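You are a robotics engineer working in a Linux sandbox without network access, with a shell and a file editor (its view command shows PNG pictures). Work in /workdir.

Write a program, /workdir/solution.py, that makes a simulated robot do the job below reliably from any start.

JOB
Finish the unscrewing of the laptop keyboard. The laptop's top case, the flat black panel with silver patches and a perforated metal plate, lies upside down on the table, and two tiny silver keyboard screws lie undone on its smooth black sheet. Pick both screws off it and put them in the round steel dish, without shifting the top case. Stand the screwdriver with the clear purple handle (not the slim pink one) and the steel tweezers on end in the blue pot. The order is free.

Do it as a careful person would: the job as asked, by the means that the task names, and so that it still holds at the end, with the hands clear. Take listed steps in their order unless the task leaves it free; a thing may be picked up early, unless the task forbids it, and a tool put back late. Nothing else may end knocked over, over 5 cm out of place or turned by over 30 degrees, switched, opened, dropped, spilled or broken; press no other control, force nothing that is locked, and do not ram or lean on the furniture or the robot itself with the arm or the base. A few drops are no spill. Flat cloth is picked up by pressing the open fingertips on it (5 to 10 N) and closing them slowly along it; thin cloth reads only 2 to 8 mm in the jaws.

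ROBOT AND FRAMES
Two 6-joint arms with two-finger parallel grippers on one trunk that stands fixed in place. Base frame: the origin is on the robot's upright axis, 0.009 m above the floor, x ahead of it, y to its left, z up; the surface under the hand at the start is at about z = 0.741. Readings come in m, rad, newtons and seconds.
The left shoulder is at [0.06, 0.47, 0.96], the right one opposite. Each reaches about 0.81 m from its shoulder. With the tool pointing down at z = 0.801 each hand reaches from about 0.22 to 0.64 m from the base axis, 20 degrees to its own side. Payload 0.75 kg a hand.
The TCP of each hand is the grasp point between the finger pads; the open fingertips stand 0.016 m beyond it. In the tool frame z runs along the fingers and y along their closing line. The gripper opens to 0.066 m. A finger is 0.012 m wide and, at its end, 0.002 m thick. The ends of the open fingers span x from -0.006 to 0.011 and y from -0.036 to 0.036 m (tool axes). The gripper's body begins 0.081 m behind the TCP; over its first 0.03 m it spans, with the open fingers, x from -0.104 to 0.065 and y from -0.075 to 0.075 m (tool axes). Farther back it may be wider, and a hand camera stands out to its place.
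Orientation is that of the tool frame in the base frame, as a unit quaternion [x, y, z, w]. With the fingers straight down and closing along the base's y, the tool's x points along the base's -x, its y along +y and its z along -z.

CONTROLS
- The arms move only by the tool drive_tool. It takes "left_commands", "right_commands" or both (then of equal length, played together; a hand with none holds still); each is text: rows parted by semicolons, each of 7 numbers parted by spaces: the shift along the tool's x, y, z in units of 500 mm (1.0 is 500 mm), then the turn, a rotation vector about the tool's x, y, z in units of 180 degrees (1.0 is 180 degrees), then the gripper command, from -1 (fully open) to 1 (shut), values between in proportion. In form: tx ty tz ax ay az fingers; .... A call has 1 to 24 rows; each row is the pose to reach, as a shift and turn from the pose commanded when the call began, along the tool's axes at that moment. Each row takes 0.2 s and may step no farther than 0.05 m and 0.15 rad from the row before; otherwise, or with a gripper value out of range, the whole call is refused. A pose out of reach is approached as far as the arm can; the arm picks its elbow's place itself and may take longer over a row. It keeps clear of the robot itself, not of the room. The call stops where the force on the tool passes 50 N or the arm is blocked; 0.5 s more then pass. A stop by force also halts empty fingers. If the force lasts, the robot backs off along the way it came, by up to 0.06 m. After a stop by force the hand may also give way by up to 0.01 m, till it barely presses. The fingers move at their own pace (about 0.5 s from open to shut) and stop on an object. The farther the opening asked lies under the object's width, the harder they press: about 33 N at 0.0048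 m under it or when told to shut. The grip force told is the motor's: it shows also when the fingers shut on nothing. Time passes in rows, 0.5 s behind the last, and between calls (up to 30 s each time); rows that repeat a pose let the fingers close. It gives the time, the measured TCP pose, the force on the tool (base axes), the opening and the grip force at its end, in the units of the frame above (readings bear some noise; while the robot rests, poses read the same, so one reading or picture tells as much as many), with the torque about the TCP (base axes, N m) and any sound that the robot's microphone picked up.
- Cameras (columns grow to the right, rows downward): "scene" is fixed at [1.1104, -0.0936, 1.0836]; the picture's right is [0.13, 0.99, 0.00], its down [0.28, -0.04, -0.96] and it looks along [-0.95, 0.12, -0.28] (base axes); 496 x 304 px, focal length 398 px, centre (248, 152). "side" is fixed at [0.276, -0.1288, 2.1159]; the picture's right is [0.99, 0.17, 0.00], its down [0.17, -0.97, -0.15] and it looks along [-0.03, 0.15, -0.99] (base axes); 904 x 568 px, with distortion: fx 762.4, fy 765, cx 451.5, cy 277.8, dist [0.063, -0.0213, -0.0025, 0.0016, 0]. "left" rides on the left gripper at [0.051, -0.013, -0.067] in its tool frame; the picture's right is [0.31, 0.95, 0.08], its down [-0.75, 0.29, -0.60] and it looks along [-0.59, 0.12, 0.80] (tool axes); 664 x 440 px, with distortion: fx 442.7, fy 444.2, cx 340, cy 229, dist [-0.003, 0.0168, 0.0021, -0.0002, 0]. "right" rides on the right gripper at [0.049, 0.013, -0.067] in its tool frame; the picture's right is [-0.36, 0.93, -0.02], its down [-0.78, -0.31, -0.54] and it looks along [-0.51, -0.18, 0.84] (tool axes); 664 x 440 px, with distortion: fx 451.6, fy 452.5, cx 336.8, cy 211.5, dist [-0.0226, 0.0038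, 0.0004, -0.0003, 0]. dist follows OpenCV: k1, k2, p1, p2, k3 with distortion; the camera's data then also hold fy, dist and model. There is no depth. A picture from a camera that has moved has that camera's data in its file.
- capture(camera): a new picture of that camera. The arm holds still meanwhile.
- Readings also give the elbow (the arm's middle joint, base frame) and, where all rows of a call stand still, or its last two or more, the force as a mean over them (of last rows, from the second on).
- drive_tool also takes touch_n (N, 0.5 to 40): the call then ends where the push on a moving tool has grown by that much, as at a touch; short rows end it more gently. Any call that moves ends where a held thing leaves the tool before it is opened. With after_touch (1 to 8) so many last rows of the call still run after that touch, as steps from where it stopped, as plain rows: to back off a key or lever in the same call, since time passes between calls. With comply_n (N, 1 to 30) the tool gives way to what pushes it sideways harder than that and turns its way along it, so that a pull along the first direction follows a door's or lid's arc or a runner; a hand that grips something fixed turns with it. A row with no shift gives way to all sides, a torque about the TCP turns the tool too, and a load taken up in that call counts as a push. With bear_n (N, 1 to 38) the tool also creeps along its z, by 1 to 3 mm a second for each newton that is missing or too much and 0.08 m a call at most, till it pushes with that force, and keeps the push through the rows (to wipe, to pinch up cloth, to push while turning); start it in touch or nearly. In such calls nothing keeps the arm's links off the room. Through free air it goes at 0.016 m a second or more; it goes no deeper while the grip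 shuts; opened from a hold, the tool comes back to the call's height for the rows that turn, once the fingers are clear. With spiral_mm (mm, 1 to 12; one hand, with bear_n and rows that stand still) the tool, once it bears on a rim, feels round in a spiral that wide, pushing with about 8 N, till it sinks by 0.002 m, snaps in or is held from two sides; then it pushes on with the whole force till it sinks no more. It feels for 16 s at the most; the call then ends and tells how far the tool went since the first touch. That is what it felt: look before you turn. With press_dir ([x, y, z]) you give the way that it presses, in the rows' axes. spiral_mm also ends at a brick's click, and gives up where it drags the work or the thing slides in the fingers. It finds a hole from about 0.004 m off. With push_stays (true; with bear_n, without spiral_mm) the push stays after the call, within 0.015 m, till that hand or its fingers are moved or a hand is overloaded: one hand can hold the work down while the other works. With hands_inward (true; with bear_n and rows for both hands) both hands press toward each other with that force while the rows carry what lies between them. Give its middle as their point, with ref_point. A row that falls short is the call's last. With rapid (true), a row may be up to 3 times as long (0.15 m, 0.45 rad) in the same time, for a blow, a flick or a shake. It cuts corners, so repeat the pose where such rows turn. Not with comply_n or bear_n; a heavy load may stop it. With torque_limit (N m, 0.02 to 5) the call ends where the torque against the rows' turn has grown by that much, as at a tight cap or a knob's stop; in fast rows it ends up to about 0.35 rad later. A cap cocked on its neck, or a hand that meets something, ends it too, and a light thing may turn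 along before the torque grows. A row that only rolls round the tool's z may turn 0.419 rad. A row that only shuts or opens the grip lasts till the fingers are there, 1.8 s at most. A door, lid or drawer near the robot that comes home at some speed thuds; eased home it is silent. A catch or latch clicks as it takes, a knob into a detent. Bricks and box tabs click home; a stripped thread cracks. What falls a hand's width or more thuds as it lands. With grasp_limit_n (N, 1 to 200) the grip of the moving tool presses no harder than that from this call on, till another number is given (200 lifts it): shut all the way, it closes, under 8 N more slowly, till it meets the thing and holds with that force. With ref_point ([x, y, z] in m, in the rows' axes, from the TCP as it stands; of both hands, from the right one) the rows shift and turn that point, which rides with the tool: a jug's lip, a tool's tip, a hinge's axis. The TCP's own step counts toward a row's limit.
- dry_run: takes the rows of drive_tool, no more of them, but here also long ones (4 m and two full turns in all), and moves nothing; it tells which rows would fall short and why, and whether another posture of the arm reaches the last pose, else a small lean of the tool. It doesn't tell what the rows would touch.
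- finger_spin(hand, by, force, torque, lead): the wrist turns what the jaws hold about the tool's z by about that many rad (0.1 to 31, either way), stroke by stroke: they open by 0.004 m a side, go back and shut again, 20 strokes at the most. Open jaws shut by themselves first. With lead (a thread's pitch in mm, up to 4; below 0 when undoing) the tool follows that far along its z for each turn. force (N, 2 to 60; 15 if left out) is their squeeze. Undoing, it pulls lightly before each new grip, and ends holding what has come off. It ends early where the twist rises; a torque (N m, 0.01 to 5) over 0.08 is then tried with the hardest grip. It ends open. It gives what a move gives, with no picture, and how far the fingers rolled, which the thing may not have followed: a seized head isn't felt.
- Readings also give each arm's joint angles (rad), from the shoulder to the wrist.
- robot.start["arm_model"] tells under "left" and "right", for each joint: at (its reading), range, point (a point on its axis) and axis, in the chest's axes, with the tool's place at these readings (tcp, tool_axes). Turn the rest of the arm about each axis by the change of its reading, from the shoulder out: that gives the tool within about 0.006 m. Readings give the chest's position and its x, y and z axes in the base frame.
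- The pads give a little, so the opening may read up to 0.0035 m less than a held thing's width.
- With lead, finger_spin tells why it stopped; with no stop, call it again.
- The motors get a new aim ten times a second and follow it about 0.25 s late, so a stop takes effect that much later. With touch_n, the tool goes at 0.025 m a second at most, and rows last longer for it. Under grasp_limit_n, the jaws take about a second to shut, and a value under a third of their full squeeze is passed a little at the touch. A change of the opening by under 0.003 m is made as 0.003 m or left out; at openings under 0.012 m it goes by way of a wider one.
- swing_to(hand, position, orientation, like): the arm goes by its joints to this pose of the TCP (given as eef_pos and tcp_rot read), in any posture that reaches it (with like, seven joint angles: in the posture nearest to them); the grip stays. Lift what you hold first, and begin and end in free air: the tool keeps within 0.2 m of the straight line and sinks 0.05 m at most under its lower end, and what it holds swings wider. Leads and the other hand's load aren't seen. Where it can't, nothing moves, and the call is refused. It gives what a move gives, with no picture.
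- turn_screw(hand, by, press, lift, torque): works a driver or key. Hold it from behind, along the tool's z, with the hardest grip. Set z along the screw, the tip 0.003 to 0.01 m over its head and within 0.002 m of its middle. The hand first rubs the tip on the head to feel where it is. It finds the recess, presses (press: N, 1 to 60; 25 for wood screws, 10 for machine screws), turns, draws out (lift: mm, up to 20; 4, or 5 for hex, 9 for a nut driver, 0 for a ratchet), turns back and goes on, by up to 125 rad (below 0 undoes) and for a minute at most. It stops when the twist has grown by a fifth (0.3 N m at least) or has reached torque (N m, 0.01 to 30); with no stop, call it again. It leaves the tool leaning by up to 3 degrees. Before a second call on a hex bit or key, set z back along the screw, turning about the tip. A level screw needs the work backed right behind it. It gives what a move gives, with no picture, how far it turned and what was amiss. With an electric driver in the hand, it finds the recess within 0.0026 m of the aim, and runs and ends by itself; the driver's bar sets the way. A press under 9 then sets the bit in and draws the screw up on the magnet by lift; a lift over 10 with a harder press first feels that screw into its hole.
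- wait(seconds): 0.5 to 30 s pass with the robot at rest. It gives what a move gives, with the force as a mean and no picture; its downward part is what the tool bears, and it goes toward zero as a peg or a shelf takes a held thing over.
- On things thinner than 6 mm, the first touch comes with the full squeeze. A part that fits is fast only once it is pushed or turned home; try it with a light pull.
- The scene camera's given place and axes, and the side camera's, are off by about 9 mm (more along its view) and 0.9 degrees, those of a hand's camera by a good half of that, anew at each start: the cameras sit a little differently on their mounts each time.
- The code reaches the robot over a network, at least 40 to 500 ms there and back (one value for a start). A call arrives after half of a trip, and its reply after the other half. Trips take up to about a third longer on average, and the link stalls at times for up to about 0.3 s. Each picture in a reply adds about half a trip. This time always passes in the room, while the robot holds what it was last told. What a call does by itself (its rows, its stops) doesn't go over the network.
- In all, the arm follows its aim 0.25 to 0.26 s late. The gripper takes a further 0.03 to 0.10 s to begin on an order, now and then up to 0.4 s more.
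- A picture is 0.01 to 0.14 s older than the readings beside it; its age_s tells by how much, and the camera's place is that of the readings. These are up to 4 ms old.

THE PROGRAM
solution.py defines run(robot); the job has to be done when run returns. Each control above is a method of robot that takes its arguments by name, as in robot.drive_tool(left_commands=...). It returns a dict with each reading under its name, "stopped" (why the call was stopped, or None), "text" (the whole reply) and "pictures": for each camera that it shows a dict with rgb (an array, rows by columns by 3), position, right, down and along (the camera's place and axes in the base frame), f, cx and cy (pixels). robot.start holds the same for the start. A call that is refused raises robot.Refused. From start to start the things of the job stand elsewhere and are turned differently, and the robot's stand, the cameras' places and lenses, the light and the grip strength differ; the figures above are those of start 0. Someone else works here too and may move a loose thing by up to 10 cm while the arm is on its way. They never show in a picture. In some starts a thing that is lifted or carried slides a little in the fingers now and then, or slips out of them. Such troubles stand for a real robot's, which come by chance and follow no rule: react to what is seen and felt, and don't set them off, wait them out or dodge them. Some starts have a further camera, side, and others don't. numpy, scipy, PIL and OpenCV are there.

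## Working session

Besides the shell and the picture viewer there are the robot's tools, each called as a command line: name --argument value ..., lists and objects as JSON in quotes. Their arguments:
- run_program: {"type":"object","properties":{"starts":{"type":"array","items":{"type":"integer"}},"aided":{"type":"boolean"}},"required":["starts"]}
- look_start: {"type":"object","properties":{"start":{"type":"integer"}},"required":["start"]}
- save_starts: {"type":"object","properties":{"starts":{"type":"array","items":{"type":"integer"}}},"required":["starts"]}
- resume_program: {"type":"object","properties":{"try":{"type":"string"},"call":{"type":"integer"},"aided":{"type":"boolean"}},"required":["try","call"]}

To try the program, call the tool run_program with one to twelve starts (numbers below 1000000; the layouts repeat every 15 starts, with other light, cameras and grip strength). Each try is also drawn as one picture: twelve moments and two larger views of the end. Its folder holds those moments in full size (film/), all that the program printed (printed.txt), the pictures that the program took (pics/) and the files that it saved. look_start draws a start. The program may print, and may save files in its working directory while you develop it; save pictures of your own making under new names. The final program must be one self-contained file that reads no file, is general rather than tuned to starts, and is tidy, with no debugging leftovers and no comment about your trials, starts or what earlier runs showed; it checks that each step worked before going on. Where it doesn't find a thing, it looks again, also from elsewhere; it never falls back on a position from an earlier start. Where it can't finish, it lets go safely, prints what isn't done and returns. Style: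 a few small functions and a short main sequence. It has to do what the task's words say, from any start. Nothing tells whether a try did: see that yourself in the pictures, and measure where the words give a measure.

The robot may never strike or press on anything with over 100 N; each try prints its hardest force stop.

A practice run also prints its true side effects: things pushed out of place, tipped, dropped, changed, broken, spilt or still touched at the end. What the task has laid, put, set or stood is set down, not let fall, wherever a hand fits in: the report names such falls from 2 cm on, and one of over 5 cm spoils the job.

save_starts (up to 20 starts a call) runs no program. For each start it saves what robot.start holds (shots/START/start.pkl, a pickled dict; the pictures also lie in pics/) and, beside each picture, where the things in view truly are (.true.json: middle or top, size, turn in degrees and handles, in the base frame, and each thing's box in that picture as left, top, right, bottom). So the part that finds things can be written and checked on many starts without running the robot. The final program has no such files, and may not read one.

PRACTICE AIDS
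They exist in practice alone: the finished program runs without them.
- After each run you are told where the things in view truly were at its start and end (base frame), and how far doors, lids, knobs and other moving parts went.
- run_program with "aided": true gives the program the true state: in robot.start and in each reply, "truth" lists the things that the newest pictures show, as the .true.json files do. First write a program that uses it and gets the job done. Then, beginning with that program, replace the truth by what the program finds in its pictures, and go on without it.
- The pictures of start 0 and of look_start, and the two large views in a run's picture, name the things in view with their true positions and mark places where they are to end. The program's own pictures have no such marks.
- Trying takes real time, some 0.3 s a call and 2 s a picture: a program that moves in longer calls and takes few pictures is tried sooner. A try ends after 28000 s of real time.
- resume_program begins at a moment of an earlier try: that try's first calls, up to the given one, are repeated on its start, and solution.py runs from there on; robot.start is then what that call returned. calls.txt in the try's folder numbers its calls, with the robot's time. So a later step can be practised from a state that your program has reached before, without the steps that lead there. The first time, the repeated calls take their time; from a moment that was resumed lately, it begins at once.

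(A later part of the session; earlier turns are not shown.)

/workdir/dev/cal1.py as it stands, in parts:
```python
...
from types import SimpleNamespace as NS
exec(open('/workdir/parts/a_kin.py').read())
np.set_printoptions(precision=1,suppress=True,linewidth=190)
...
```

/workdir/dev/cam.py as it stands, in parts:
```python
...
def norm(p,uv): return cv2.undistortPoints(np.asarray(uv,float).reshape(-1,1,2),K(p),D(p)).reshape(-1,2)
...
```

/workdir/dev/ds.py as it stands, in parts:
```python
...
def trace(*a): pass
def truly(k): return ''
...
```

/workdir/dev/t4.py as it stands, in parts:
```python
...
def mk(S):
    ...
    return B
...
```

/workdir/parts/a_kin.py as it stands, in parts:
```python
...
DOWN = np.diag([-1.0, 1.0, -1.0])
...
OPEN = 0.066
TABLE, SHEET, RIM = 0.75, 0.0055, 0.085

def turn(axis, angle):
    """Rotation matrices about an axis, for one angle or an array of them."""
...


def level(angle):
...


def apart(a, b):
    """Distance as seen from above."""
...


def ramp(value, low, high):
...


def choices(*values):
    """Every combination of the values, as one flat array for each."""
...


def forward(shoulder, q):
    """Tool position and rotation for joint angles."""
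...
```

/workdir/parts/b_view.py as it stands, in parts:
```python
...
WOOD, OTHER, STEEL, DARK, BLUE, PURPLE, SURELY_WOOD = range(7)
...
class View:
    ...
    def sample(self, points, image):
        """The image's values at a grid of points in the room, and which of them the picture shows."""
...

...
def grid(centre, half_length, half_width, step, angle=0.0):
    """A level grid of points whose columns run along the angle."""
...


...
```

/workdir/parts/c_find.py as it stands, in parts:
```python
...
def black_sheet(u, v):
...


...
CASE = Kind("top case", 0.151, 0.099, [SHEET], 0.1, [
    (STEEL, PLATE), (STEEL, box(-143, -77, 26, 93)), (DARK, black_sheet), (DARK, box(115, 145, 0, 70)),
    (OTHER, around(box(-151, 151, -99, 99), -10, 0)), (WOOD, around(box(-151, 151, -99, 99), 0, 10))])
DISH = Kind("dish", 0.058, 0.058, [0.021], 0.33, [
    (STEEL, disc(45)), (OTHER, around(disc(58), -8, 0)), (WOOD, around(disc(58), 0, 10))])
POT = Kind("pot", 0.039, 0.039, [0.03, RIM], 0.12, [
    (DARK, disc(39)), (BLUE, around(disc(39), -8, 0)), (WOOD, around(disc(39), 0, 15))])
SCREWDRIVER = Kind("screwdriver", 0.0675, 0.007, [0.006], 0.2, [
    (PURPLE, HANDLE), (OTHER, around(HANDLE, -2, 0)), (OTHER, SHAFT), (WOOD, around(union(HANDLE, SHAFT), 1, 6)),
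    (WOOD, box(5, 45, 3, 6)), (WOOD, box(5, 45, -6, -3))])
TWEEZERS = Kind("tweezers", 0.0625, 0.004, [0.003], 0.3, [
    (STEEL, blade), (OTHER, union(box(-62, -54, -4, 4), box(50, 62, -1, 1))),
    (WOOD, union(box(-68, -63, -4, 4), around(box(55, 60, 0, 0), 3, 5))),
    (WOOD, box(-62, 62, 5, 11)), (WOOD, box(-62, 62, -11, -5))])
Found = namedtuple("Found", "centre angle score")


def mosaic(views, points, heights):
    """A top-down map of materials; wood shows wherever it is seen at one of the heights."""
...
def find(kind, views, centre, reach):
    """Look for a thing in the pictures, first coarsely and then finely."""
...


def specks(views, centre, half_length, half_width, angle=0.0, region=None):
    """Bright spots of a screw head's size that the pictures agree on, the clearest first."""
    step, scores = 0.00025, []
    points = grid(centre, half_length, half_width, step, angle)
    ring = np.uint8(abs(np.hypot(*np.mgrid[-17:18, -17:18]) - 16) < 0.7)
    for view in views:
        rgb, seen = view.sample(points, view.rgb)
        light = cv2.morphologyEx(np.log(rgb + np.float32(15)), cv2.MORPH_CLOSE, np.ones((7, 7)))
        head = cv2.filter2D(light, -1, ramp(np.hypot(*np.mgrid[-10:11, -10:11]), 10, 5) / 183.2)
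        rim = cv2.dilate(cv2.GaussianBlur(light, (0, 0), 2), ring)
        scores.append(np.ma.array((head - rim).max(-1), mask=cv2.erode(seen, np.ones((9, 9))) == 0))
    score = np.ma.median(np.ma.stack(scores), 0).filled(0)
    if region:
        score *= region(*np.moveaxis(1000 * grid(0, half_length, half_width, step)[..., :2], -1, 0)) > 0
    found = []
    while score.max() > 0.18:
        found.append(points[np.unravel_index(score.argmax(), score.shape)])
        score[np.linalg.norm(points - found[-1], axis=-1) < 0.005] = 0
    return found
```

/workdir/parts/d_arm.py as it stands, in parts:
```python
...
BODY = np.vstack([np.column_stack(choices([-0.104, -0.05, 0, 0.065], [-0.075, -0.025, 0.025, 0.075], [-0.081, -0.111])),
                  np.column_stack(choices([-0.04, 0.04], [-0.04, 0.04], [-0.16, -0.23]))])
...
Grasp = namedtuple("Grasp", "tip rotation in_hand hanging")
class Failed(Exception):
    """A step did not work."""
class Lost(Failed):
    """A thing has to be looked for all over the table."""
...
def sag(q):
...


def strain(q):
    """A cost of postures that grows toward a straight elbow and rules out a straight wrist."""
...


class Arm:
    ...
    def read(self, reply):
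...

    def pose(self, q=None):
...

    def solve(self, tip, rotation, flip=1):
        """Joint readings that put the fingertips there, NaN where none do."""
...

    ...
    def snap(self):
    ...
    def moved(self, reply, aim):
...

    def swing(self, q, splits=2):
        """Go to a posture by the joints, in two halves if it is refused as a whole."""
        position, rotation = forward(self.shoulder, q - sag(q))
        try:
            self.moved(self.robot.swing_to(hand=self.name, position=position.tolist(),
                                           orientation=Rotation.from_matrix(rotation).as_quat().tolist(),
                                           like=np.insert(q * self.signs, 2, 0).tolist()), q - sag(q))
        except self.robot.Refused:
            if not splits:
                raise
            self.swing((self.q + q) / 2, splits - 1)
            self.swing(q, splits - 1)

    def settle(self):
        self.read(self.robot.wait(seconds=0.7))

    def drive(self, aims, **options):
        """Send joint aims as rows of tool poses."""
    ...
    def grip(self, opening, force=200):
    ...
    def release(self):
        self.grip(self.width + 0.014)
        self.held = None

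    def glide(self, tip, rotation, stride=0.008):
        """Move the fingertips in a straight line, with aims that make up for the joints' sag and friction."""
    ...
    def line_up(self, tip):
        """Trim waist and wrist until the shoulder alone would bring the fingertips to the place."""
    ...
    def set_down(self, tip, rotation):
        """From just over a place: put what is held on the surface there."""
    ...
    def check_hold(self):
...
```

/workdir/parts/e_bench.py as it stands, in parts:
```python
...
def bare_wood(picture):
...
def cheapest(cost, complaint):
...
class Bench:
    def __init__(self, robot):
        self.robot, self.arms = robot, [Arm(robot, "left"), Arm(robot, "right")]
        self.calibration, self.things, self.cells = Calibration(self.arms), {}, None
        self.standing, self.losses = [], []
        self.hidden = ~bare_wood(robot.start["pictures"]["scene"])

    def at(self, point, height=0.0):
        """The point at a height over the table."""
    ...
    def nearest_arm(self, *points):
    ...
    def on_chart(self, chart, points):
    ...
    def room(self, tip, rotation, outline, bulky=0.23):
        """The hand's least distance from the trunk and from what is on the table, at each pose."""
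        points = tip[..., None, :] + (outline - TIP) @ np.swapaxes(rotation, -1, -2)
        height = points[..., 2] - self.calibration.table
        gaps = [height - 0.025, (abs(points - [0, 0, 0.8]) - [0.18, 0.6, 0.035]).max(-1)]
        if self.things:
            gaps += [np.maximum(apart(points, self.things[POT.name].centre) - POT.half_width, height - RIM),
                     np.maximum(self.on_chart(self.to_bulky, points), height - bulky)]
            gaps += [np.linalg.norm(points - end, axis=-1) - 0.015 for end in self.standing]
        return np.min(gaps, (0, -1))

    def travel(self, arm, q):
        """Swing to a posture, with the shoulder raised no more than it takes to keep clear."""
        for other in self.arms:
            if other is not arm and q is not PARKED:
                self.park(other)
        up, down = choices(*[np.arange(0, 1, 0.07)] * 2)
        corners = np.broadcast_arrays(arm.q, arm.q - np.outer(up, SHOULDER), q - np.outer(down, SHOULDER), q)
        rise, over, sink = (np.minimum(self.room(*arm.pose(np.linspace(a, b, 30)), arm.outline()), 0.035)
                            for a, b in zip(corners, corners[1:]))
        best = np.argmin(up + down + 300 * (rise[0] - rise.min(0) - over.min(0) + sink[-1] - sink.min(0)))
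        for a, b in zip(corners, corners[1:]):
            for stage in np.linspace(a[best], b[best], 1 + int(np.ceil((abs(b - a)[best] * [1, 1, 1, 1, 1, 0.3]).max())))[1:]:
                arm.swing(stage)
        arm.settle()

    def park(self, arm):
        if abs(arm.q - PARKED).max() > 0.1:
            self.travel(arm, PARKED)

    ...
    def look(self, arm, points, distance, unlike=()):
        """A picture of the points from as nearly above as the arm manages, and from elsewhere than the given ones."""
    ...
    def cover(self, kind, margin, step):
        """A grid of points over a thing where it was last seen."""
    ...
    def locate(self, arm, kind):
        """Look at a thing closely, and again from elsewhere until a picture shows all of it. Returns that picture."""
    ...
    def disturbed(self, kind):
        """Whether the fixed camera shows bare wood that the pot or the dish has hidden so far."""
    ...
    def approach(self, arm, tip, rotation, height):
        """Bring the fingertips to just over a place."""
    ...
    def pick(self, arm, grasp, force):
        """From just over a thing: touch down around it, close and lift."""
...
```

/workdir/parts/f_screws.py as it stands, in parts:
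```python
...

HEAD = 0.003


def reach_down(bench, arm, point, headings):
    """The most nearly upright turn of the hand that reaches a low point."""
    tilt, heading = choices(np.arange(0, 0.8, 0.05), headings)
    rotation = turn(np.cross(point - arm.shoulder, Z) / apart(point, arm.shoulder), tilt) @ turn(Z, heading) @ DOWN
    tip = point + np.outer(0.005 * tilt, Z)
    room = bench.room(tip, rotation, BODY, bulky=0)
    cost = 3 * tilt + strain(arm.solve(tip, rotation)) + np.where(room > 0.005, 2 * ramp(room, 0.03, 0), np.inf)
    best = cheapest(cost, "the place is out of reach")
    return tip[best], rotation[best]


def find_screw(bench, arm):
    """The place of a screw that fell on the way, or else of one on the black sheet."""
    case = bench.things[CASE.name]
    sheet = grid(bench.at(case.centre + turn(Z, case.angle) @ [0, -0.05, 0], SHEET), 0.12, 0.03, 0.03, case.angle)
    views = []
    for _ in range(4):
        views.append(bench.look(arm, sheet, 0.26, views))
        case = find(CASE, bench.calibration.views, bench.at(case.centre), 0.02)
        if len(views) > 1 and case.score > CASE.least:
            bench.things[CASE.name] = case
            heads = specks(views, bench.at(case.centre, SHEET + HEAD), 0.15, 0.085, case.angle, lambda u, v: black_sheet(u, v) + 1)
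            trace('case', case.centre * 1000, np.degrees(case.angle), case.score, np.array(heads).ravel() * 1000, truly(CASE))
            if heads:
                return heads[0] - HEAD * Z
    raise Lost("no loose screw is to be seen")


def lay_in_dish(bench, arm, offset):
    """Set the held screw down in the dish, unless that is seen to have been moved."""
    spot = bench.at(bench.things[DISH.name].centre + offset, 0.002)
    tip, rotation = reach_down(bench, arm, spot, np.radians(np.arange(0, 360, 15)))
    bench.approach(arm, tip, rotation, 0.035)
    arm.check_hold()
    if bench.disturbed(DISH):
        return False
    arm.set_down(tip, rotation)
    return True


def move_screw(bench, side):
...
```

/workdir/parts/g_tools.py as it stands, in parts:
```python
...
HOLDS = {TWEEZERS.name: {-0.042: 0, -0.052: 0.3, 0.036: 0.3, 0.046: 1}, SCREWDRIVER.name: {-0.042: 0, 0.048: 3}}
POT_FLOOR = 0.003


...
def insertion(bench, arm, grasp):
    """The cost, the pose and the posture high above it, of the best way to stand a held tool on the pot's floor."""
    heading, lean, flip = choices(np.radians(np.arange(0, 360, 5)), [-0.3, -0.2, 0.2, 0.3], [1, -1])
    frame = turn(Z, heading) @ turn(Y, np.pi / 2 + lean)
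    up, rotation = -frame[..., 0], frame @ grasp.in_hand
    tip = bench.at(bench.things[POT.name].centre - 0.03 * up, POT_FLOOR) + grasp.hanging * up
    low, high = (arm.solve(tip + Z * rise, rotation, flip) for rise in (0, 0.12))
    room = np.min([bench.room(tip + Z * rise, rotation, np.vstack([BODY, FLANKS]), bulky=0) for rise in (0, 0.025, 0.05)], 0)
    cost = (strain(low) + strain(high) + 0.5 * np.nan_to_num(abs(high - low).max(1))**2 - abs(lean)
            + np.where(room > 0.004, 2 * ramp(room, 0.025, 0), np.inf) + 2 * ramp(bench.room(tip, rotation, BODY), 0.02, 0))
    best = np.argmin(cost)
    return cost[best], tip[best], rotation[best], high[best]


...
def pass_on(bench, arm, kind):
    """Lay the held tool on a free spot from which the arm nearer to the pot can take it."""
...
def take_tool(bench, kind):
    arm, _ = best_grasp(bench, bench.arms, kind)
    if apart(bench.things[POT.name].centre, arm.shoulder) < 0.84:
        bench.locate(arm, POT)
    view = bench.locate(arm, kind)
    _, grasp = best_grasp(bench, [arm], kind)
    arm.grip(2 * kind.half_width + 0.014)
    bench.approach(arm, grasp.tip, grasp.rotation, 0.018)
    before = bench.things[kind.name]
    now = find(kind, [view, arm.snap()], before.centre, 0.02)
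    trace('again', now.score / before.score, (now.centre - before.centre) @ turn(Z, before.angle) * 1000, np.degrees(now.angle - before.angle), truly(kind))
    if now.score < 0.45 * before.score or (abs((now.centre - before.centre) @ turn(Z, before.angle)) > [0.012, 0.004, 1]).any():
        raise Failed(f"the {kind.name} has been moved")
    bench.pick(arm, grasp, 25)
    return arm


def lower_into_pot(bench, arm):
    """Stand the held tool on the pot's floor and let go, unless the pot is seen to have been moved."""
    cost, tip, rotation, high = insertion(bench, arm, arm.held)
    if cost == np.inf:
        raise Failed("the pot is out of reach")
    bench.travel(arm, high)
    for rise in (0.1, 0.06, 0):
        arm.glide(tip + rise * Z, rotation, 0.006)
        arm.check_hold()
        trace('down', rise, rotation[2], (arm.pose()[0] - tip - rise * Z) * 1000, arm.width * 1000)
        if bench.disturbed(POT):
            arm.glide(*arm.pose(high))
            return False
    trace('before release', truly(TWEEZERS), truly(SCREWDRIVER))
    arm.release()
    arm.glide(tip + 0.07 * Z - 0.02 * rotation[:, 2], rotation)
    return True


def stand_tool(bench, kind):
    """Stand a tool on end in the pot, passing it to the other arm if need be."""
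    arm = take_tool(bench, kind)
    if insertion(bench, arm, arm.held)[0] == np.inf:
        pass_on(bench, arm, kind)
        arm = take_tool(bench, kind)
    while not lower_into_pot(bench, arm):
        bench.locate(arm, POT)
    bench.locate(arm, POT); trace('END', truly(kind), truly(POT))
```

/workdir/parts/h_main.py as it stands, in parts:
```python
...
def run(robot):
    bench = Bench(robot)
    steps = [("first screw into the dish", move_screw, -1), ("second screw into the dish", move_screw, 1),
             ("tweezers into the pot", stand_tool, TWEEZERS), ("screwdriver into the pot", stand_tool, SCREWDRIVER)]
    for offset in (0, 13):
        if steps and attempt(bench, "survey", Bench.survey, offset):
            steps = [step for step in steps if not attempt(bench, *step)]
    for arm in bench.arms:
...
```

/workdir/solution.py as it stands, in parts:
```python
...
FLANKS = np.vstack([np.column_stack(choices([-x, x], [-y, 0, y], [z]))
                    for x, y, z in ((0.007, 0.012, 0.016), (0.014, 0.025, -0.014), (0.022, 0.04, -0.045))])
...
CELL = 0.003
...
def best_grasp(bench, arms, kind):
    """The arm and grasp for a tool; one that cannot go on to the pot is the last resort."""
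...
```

```bash
cd /workdir && cat > dev/ed.py <<'EOF'
def sub(f,a,b):
    f='/workdir/parts/'+f;s=open(f).read();assert s.count(a)==1,(f,a,s.count(a));open(f,'w').write(s.replace(a,b))
def between(f,a,b,new):
    """replace from a up to (not including) b; b=None: to the end"""
    f='/workdir/parts/'+f;s=open(f).read();assert s.count(a)==1,(f,a,s.count(a));i=s.index(a);j=len(s) if b is None else s.index(b,i+1);open(f,'w').write(s[:i]+new+s[j:])
EOF
cd dev && python - <<'EOF'
from ed import *
between('c_find.py','def specks',None,'''def specks(views, points, colour, least, region=True):
    """Spots of a screw head's size that outdo their surroundings in a mix of colours, the clearest first."""
    ring, scores = np.uint8(abs(np.hypot(*np.mgrid[-17:18, -17:18]) - 16) < 0.7), []
    spot = ramp(np.hypot(*np.mgrid[-10:11, -10:11]), 10, 5)
    for view in views:
        rgb, seen = view.sample(points, view.rgb)
        light = cv2.morphologyEx(np.float32(np.log(rgb + 15.0) @ colour), cv2.MORPH_CLOSE, np.ones((7, 7)))
        contrast = cv2.filter2D(light, -1, spot / spot.sum()) - cv2.dilate(cv2.GaussianBlur(light, (0, 0), 2), ring)
        scores.append(np.ma.array(contrast, mask=cv2.erode(seen, np.ones((9, 9))) == 0))
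    score, found = np.ma.median(np.ma.stack(scores), 0).filled(0) * region, []
    tops = []  # dev
    while score.max() > least:
        tops.append(score.max())  # dev
        found.append(points[np.unravel_index(score.argmax(), score.shape)] - HEAD * Z)
        score[apart(points, found[-1]) < 0.005] = 0
    trace('specks', colour, np.array(tops), score.max())
    return found
''')
sub('c_find.py','Found = namedtuple("Found", "centre angle score")\n','Found = namedtuple("Found", "centre angle score")\nHEAD, FINE = 0.003, 0.00025\n')
between('d_arm.py','    def swing','    def settle','''    def swing(self, q):
        """Go to a posture by the joints, or in rows along the same way if the robot plans no swing."""
        aim = q - sag(q)
        position, rotation = forward(self.shoulder, aim)
        try:
            self.moved(self.robot.swing_to(hand=self.name, position=position.tolist(),
                                           orientation=Rotation.from_matrix(rotation).as_quat().tolist(),
                                           like=np.insert(q * self.signs, 2, 0).tolist()), aim)
        except self.robot.Refused:
            for aims in np.split(np.linspace(self.aim, aim, 41)[1:], 2):
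                self.drive(aims)
            trace('rows', self.q, q)

''')
sub('d_arm.py','self.grip(self.width + 0.014)','self.grip(min(2.4 * self.width + 0.004, OPEN))')
sub('e_bench.py','''        arm.settle()

''','''        arm.settle()
        if abs(arm.q - q).max() > 0.3:
            raise Failed("the arm did not arrive")

''')
sub('e_bench.py','self.standing, self.losses = [], []\n        self.hidden = ~bare_wood(robot.start["pictures"]["scene"])','self.standing, self.hidden = [], ~bare_wood(robot.start["pictures"]["scene"])')
between('f_screws.py','HEAD = 0.003',None,'''def reach_down(bench, arm, point, headings):
    """The most nearly upright turn of the hand that reaches a low point."""
    tilt, heading = choices(np.arange(0, 0.8, 0.05), headings)
    rotation = turn(np.cross(point - arm.shoulder, Z) / apart(point, arm.shoulder), tilt) @ turn(Z, heading) @ DOWN
    tip = point + np.outer(0.005 * tilt, Z)
    room = bench.room(tip, rotation, BODY, bulky=0)
    free = np.min([bench.on_chart(bench.to_anything, tip + side * rotation[..., 1]) for side in (-0.01, 0.01)], 0)
    cost = 3 * tilt + strain(arm.solve(tip, rotation)) + ramp(free, 0.01, 0) + np.where(room > 0.005, 2 * ramp(room, 0.03, 0), np.inf)
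    best = cheapest(cost, "the place is out of reach")
    return tip[best], rotation[best]


def screws_in_dish(bench, arm):
    view = bench.locate(arm, DISH)
    centre = bench.at(bench.things[DISH.name].centre, DISH_FLOOR + HEAD)
    points = grid(centre, 0.05, 0.05, FINE)
    return specks([view], points, [0, -1, 0], 0.05, apart(points, centre) < 0.04)


def screws_on_sheet(bench, arm):
    """Look at the whole top case, then closely at its black sheet from several sides."""
    views = [bench.look(arm, bench.cover(CASE, 0.02, 0.03), 0.38)]
    while True:
        case = find(CASE, views, bench.at(bench.things[CASE.name].centre), 0.12)
        trace('case', case.centre * 1000, np.degrees(case.angle), case.score, truly(CASE))
        if case.score < CASE.least:
            raise Lost("the top case is not where it was seen")
        bench.things[CASE.name] = case
        points = grid(bench.at(case.centre, SHEET + HEAD), 0.15, 0.085, FINE, case.angle)
        u, v, _ = np.moveaxis(1000 * (points - case.centre) @ turn(Z, case.angle), -1, 0)
        if len(views) > 2:
            screws = specks(views[1:], points, [1, 0, 0], 0.25, black_sheet(u, v) > -1)
            if screws or len(views) > 4:
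                return screws
        views.append(bench.look(arm, points[:280:70, 120:-120:120], 0.26, views))


def screws_on_table(bench, arm):
    """Search the bare wood around the way from the top case to the dish."""
    case, dish = bench.things[CASE.name], bench.things[DISH.name]
    for share, aside in zip(*choices([0.65, 0.1, 1.2], [0, -0.13, 0.13])):
        centre = bench.at(case.centre + share * (dish.centre - case.centre) + aside * level(case.angle + np.pi / 2), HEAD)
        points, views = grid(centre, 0.1, 0.08, FINE, case.angle), []
        for _ in range(2):
            views.append(bench.look(arm, points[::80, ::80], 0.26, views))
        screws = [screw for screw in specks(views, points, [-1, 0, 1], 0.3)
                  if mosaic(views, grid(screw, 0.006, 0.006, 0.001), [0])[..., SURELY_WOOD].mean() > 0.6]
        if screws:
            return screws
    raise Lost("no loose screw is to be seen")


def take_screw(bench, arm):
    """Pinch up a screw; on the top case the fingers close along its length, which does not turn it."""
    screws, colour, turns = screws_on_sheet(bench, arm), [1, 0, 0], [90, 270]
    if not screws:
        screws, colour, turns = screws_on_table(bench, arm), [-1, 0, 1], range(0, 360, 15)
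    tip, rotation = reach_down(bench, arm, screws[0], bench.things[CASE.name].angle + np.radians(turns))
    arm.grip(0.016)
    bench.approach(arm, tip, rotation, 0.016)
    points = grid(screws[0] + HEAD * Z, 0.012, 0.012, FINE)
    below = specks([arm.snap()], points, colour, 0.15, apart(points, tip) < 0.005)
    trace('hover', [(h - screws[0]) @ rotation * 1000 for h in below], truly('screw'))
    if not below:
        raise Failed("the screw is not between the fingers")
    tip = tip + (below[0] - screws[0]) / 2
    arm.line_up(tip)
    bench.pick(arm, Grasp(tip, rotation, np.eye(3), 0.0), 7)


def lay_in_dish(bench, arm, offset):
    """Set the held screw down in the dish, unless that is seen to have been moved."""
    spot = bench.at(bench.things[DISH.name].centre + offset, DISH_FLOOR)
    tip, rotation = reach_down(bench, arm, spot, np.radians(np.arange(0, 360, 15)))
    bench.approach(arm, tip, rotation, 0.035)
    arm.check_hold()
    if bench.disturbed(DISH):
        return False
    arm.set_down(tip, rotation)
    return True


def move_screw(bench, count):
    """Bring the screws in the dish up to this count, each a little to one side of its middle."""
    arm = bench.nearest_arm(bench.things[CASE.name].centre, bench.things[DISH.name].centre)
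    there = len(screws_in_dish(bench, arm))
    if there >= count:
        return
    take_screw(bench, arm)
    while not lay_in_dish(bench, arm, 0.012 * (-1)**there * level(bench.things[CASE.name].angle)):
        bench.locate(arm, DISH)
    if len(screws_in_dish(bench, arm)) < count:
        raise Failed("a screw is missing in the dish")
    trace('END', truly('screw'), truly(DISH))
''')
sub('a_kin.py','TABLE, SHEET, RIM = 0.75, 0.0055, 0.085','TABLE, SHEET, RIM, POT_FLOOR, DISH_FLOOR = 0.75, 0.0055, 0.085, 0.003, 0.002')
sub('g_tools.py','POT_FLOOR = 0.003\n','')
sub('g_tools.py','tip = bench.at(bench.things[POT.name].centre - 0.03 * up, POT_FLOOR) + grasp.hanging * up','tip = bench.at(bench.things[POT.name].centre, POT_FLOOR - 0.002) + grasp.hanging * up')
sub('g_tools.py','arm.grip(2 * kind.half_width + 0.014)','slant = (arm.shoulder - grasp.tip)[2] / apart(arm.shoulder, grasp.tip)\n    arm.grip(2 * kind.half_width * (1 + 1.2 * slant) + 0.014)')
between('g_tools.py','    bench.travel(arm, high)',None,'''    bench.travel(arm, high)
    arm.check_hold()
    for rise in (0.1, 0.06, 0):
        arm.glide(tip + rise * Z, rotation, 0.006)
        if bench.disturbed(POT):
            arm.glide(*arm.pose(high))
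            return False
    trace('down', rotation[2], (arm.pose()[0] - tip) * 1000, arm.width * 1000, truly(TWEEZERS), truly(SCREWDRIVER))
    leaning = -rotation @ arm.held.in_hand[0] * [1, 1, 0]
    arm.release()
    arm.glide(tip + 0.07 * Z - 0.02 * rotation[:, 2], rotation)
    bench.standing += [reach * leaning / np.linalg.norm(leaning) + height * Z for reach, height in ((0.04, 0.115), (0.052, 0.105))]
    return True


def stand_tool(bench, kind):
    """Stand a tool on end in the pot, passing it to the other arm if need be."""
    arm = take_tool(bench, kind)
    if insertion(bench, arm, arm.held)[0] == np.inf:
        pass_on(bench, arm, kind)
        arm = take_tool(bench, kind)
    while not lower_into_pot(bench, arm):
        bench.locate(arm, POT)
    lying = find(kind, [bench.locate(arm, POT)], bench.at(bench.things[POT.name].centre), 0.2)
    trace('END', lying.score, truly(kind), truly(POT))
    if lying.score > kind.least and apart(lying.centre, bench.things[POT.name].centre) > POT.half_width:
        bench.things[kind.name] = lying
        raise Failed(f"the {kind.name} lies beside the pot")
''')
sub('e_bench.py','gaps += [np.linalg.norm(points - end, axis=-1) - 0.015 for end in self.standing]','gaps += [np.linalg.norm(points - pot - end, axis=-1) - 0.012 for end in self.standing]')
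sub('e_bench.py','''            gaps += [np.maximum(apart(points, self.things[POT.name].centre) - POT''','''            pot = self.at(self.things[POT.name].centre)
            gaps += [np.maximum(apart(points, pot) - POT''')
sub('h_main.py','for offset in (0, 13):','for offset in (0, 13, 6):')
EOF
cat > t10.py <<'EOF'
import ds
from ds import *
def tr(*a):
    if a[0]=='specks': out.append('%s|%.3f'%(a[2],a[3]))
ds.trace=tr
for d in sorted(glob.glob('/workdir/runs/%s*'%sys.argv[1])):
    run=d.split('/')[-1];L,S=seen(run,['find']);out=[]
    for n,i,a,r in S:
        if a[0] is DISH and len(a[1])==1:
            c=r[0]+Z*.005;p=grid(c,.05,.05,FINE);specks(a[1],p,[0,-1,0],.04,apart(p,c)<.04)
    print(run,*out)
EOF
python t10.py 013; cat t4.py
```

```text
013_start60 []|-0.000 [0.84]|-0.000 [0.71]|-0.000 [0.74 0.72]|-0.000
013_start61 []|0.001 [0.34]|0.008 [0.42]|0.007 [0.32 0.31]|0.004
013_start62 []|0.001 [0.45]|0.010 [0.38]|0.008 [0.67 0.43]|0.003
013_start63 []|0.003 [0.96]|0.003 [0.97]|0.003 [0.62 0.37]|0.005
013_start64 []|0.001 [0.25]|-0.000 [0.22]|-0.000 [0.3  0.29]|-0.000
013_start65 []|0.004 [0.42]|0.002 [0.43]|0.000 [0.55 0.44]|0.001
013_start66 []|0.004 [0.28]|0.001 [0.29]|0.001 [0.44 0.16]|0.002
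013_start67 []|0.010 [0.69]|0.005 [0.66]|0.006 [0.8  0.54]|0.009
from ds import *
import json
def PREF(*a): return 0
def mk(S):
    st=pickle.load(open(f'/workdir/shots/{S}/start.pkl','rb'));T={}
    for f in glob.glob(f'/workdir/shots/{S}/pics/*.true.json'):
        J=json.load(open(f));T.update({t['name']:t for t in (J if isinstance(J,list) else J['things'])})
    B=Bench(NS(start=st));B.calibration.table=T['blue tool pot']['foot_top_z'][0]
    for n,k in {'laptop top case':CASE,'steel screw dish':DISH,'blue tool pot':POT,'clear purple screwdriver':SCREWDRIVER,'steel tweezers':TWEEZERS}.items():
        if n in T: B.things[k.name]=Found(B.at(np.array(T[n]['centre'])),np.radians(T[n]['yaw']),1)
    return B
if __name__=='__main__':
  for S in sorted(map(int,os.listdir('/workdir/shots')),key=lambda s:(s%15,s)):
    B=mk(S);o=[]
    for k,half,holds in((TWEEZERS,.0625,[.036]),(TWEEZERS,.0625,[-.036]),(SCREWDRIVER,.0675,[-.042])):
        if k.name not in B.things: o.append('?');continue
        best=(np.inf,'-',0,0)
        for a in B.arms:
            G=grasps(B,a,B.things[k.name],half,holds)
            for i in np.argsort(G.cost)[:12]:
                c=insertion(B,a,G.in_hand[i],G.hanging[i])[0]+G.cost[i]
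                if c<best[0]: best=(c,a.name[0],*np.degrees(np.arcsin(G.in_hand[i][:2,2])))
        o.append('%4.1f %s p%3.0f r%3.0f |'%best)
    print(S%15,S,*o,'pot r',[round(np.linalg.norm((B.things['pot'].centre-a.shoulder)[:2]).item(),2) for a in B.arms])
```

```bash
cd /workdir/dev && python - <<'EOF'
s=open('t4.py').read();s=s[:s.index("if __name__")]+'''if __name__=='__main__':
  for S in list(range(15))+[28]:
    B=mk(S);o=[];B.cells=grid(np.zeros(3),.01,.01,CELL);B.to_bulky=B.to_anything=np.ones(B.cells.shape[:2])
    for k in (TWEEZERS,SCREWDRIVER):
        if k.name not in B.things: B.things[k.name]=mk(S+15).things[k.name]
        a,g=best_grasp(B,B.arms,k);c,tip,R,high=insertion(B,a,g)
        le=-R@g.in_hand[0]*[1,1,0]
        o.append('%5.2f %s p%3.0f r%3.0f h%.3f cam%2d lean %.2f to %4.0f room %2.0f q3 %.2f|'%(c,a.name[0],*np.degrees(np.arcsin(g.in_hand[:2,2])),g.hanging,np.sign(g.in_hand[0,0]),np.linalg.norm(le),np.degrees(np.arctan2(le[1],le[0])),1000*B.room(tip,R,np.vstack([BODY,FLANKS]),0),high[2]))
        B.standing+=[r*le/np.linalg.norm(le)+h*Z for r,h in((.04,.115),(.052,.105))]
    print('%2d'%S,*o,'pot r',[round(np.linalg.norm((B.things['pot'].centre-a.shoulder)[:2]).item(),2) for a in B.arms])
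''';open('t4.py','w').write(s)
EOF
python t4.py; cd ..; cat parts/*.py dev/wrap.py > solution.py
```

```text
 0 -0.08 r p 25 r  0 h0.114 cam 1 lean 0.20 to   55 room 24 q3 0.78|  1.05 l p -5 r -4 h0.110 cam 1 lean 0.30 to  -50 room 11 q3 1.97| pot r [0.56, 0.71]
 1 -0.05 r p 25 r  0 h0.114 cam 1 lean 0.20 to   50 room 24 q3 1.03|  0.80 l p 15 r  0 h0.110 cam 1 lean 0.20 to  135 room 13 q3 2.20| pot r [0.56, 0.68]
 2 -0.05 r p 20 r  0 h0.114 cam 1 lean 0.20 to   60 room 24 q3 0.73|  0.84 l p  0 r  0 h0.110 cam 1 lean 0.20 to  -10 room 15 q3 2.16| pot r [0.48, 0.73]
 3 -0.02 r p  5 r  0 h0.114 cam 1 lean 0.20 to  -50 room 23 q3 1.89|  0.94 r p  0 r  0 h0.110 cam 1 lean 0.20 to -120 room 15 q3 1.12| pot r [1.43, 0.57]
 4  0.12 r p 20 r  0 h0.114 cam 1 lean 0.30 to -120 room 20 q3 1.04|  0.44 l p 25 r  0 h0.110 cam 1 lean 0.20 to  150 room 18 q3 2.40| pot r [0.49, 0.8]
 5 -0.03 r p 20 r  0 h0.114 cam 1 lean 0.20 to   55 room 24 q3 0.72|  0.82 l p  0 r  0 h0.110 cam 1 lean 0.20 to  -15 room 15 q3 2.04| pot r [0.53, 0.73]
 6  0.12 r p  0 r  0 h0.114 cam 1 lean 0.30 to  -35 room 21 q3 1.98|  0.41 r p 25 r  0 h0.110 cam 1 lean 0.20 to  145 room 18 q3 2.23| pot r [1.32, 0.54]
 7  0.11 r p 20 r  0 h0.114 cam 1 lean 0.30 to -120 room 20 q3 1.36|  1.23 l p-10 r -4 h0.110 cam 1 lean 0.30 to  -70 room  8 q3 2.13| pot r [0.49, 0.75]
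 8  0.26 r p -5 r  0 h0.114 cam 1 lean 0.30 to   50 room 19 q3 1.65|  0.52 l p 20 r  0 h0.110 cam 1 lean 0.30 to  130 room 16 q3 2.15| pot r [0.59, 0.63]
 9  0.60 r p 10 r  0 h0.114 cam 1 lean 0.20 to -125 room 15 q3 1.17|  0.80 l p  0 r  0 h0.110 cam 1 lean 0.20 to  -55 room 15 q3 2.03| pot r [0.53, 0.77]Traceback (most recent call last):
  File "/workdir/dev/t4.py", line 16, in <module>
    if k.name not in B.things: B.things[k.name]=mk(S+15).things[k.name]
                                                ~~~~~~~~~~~~~~~^^^^^^^^
KeyError: 'tweezers'
```

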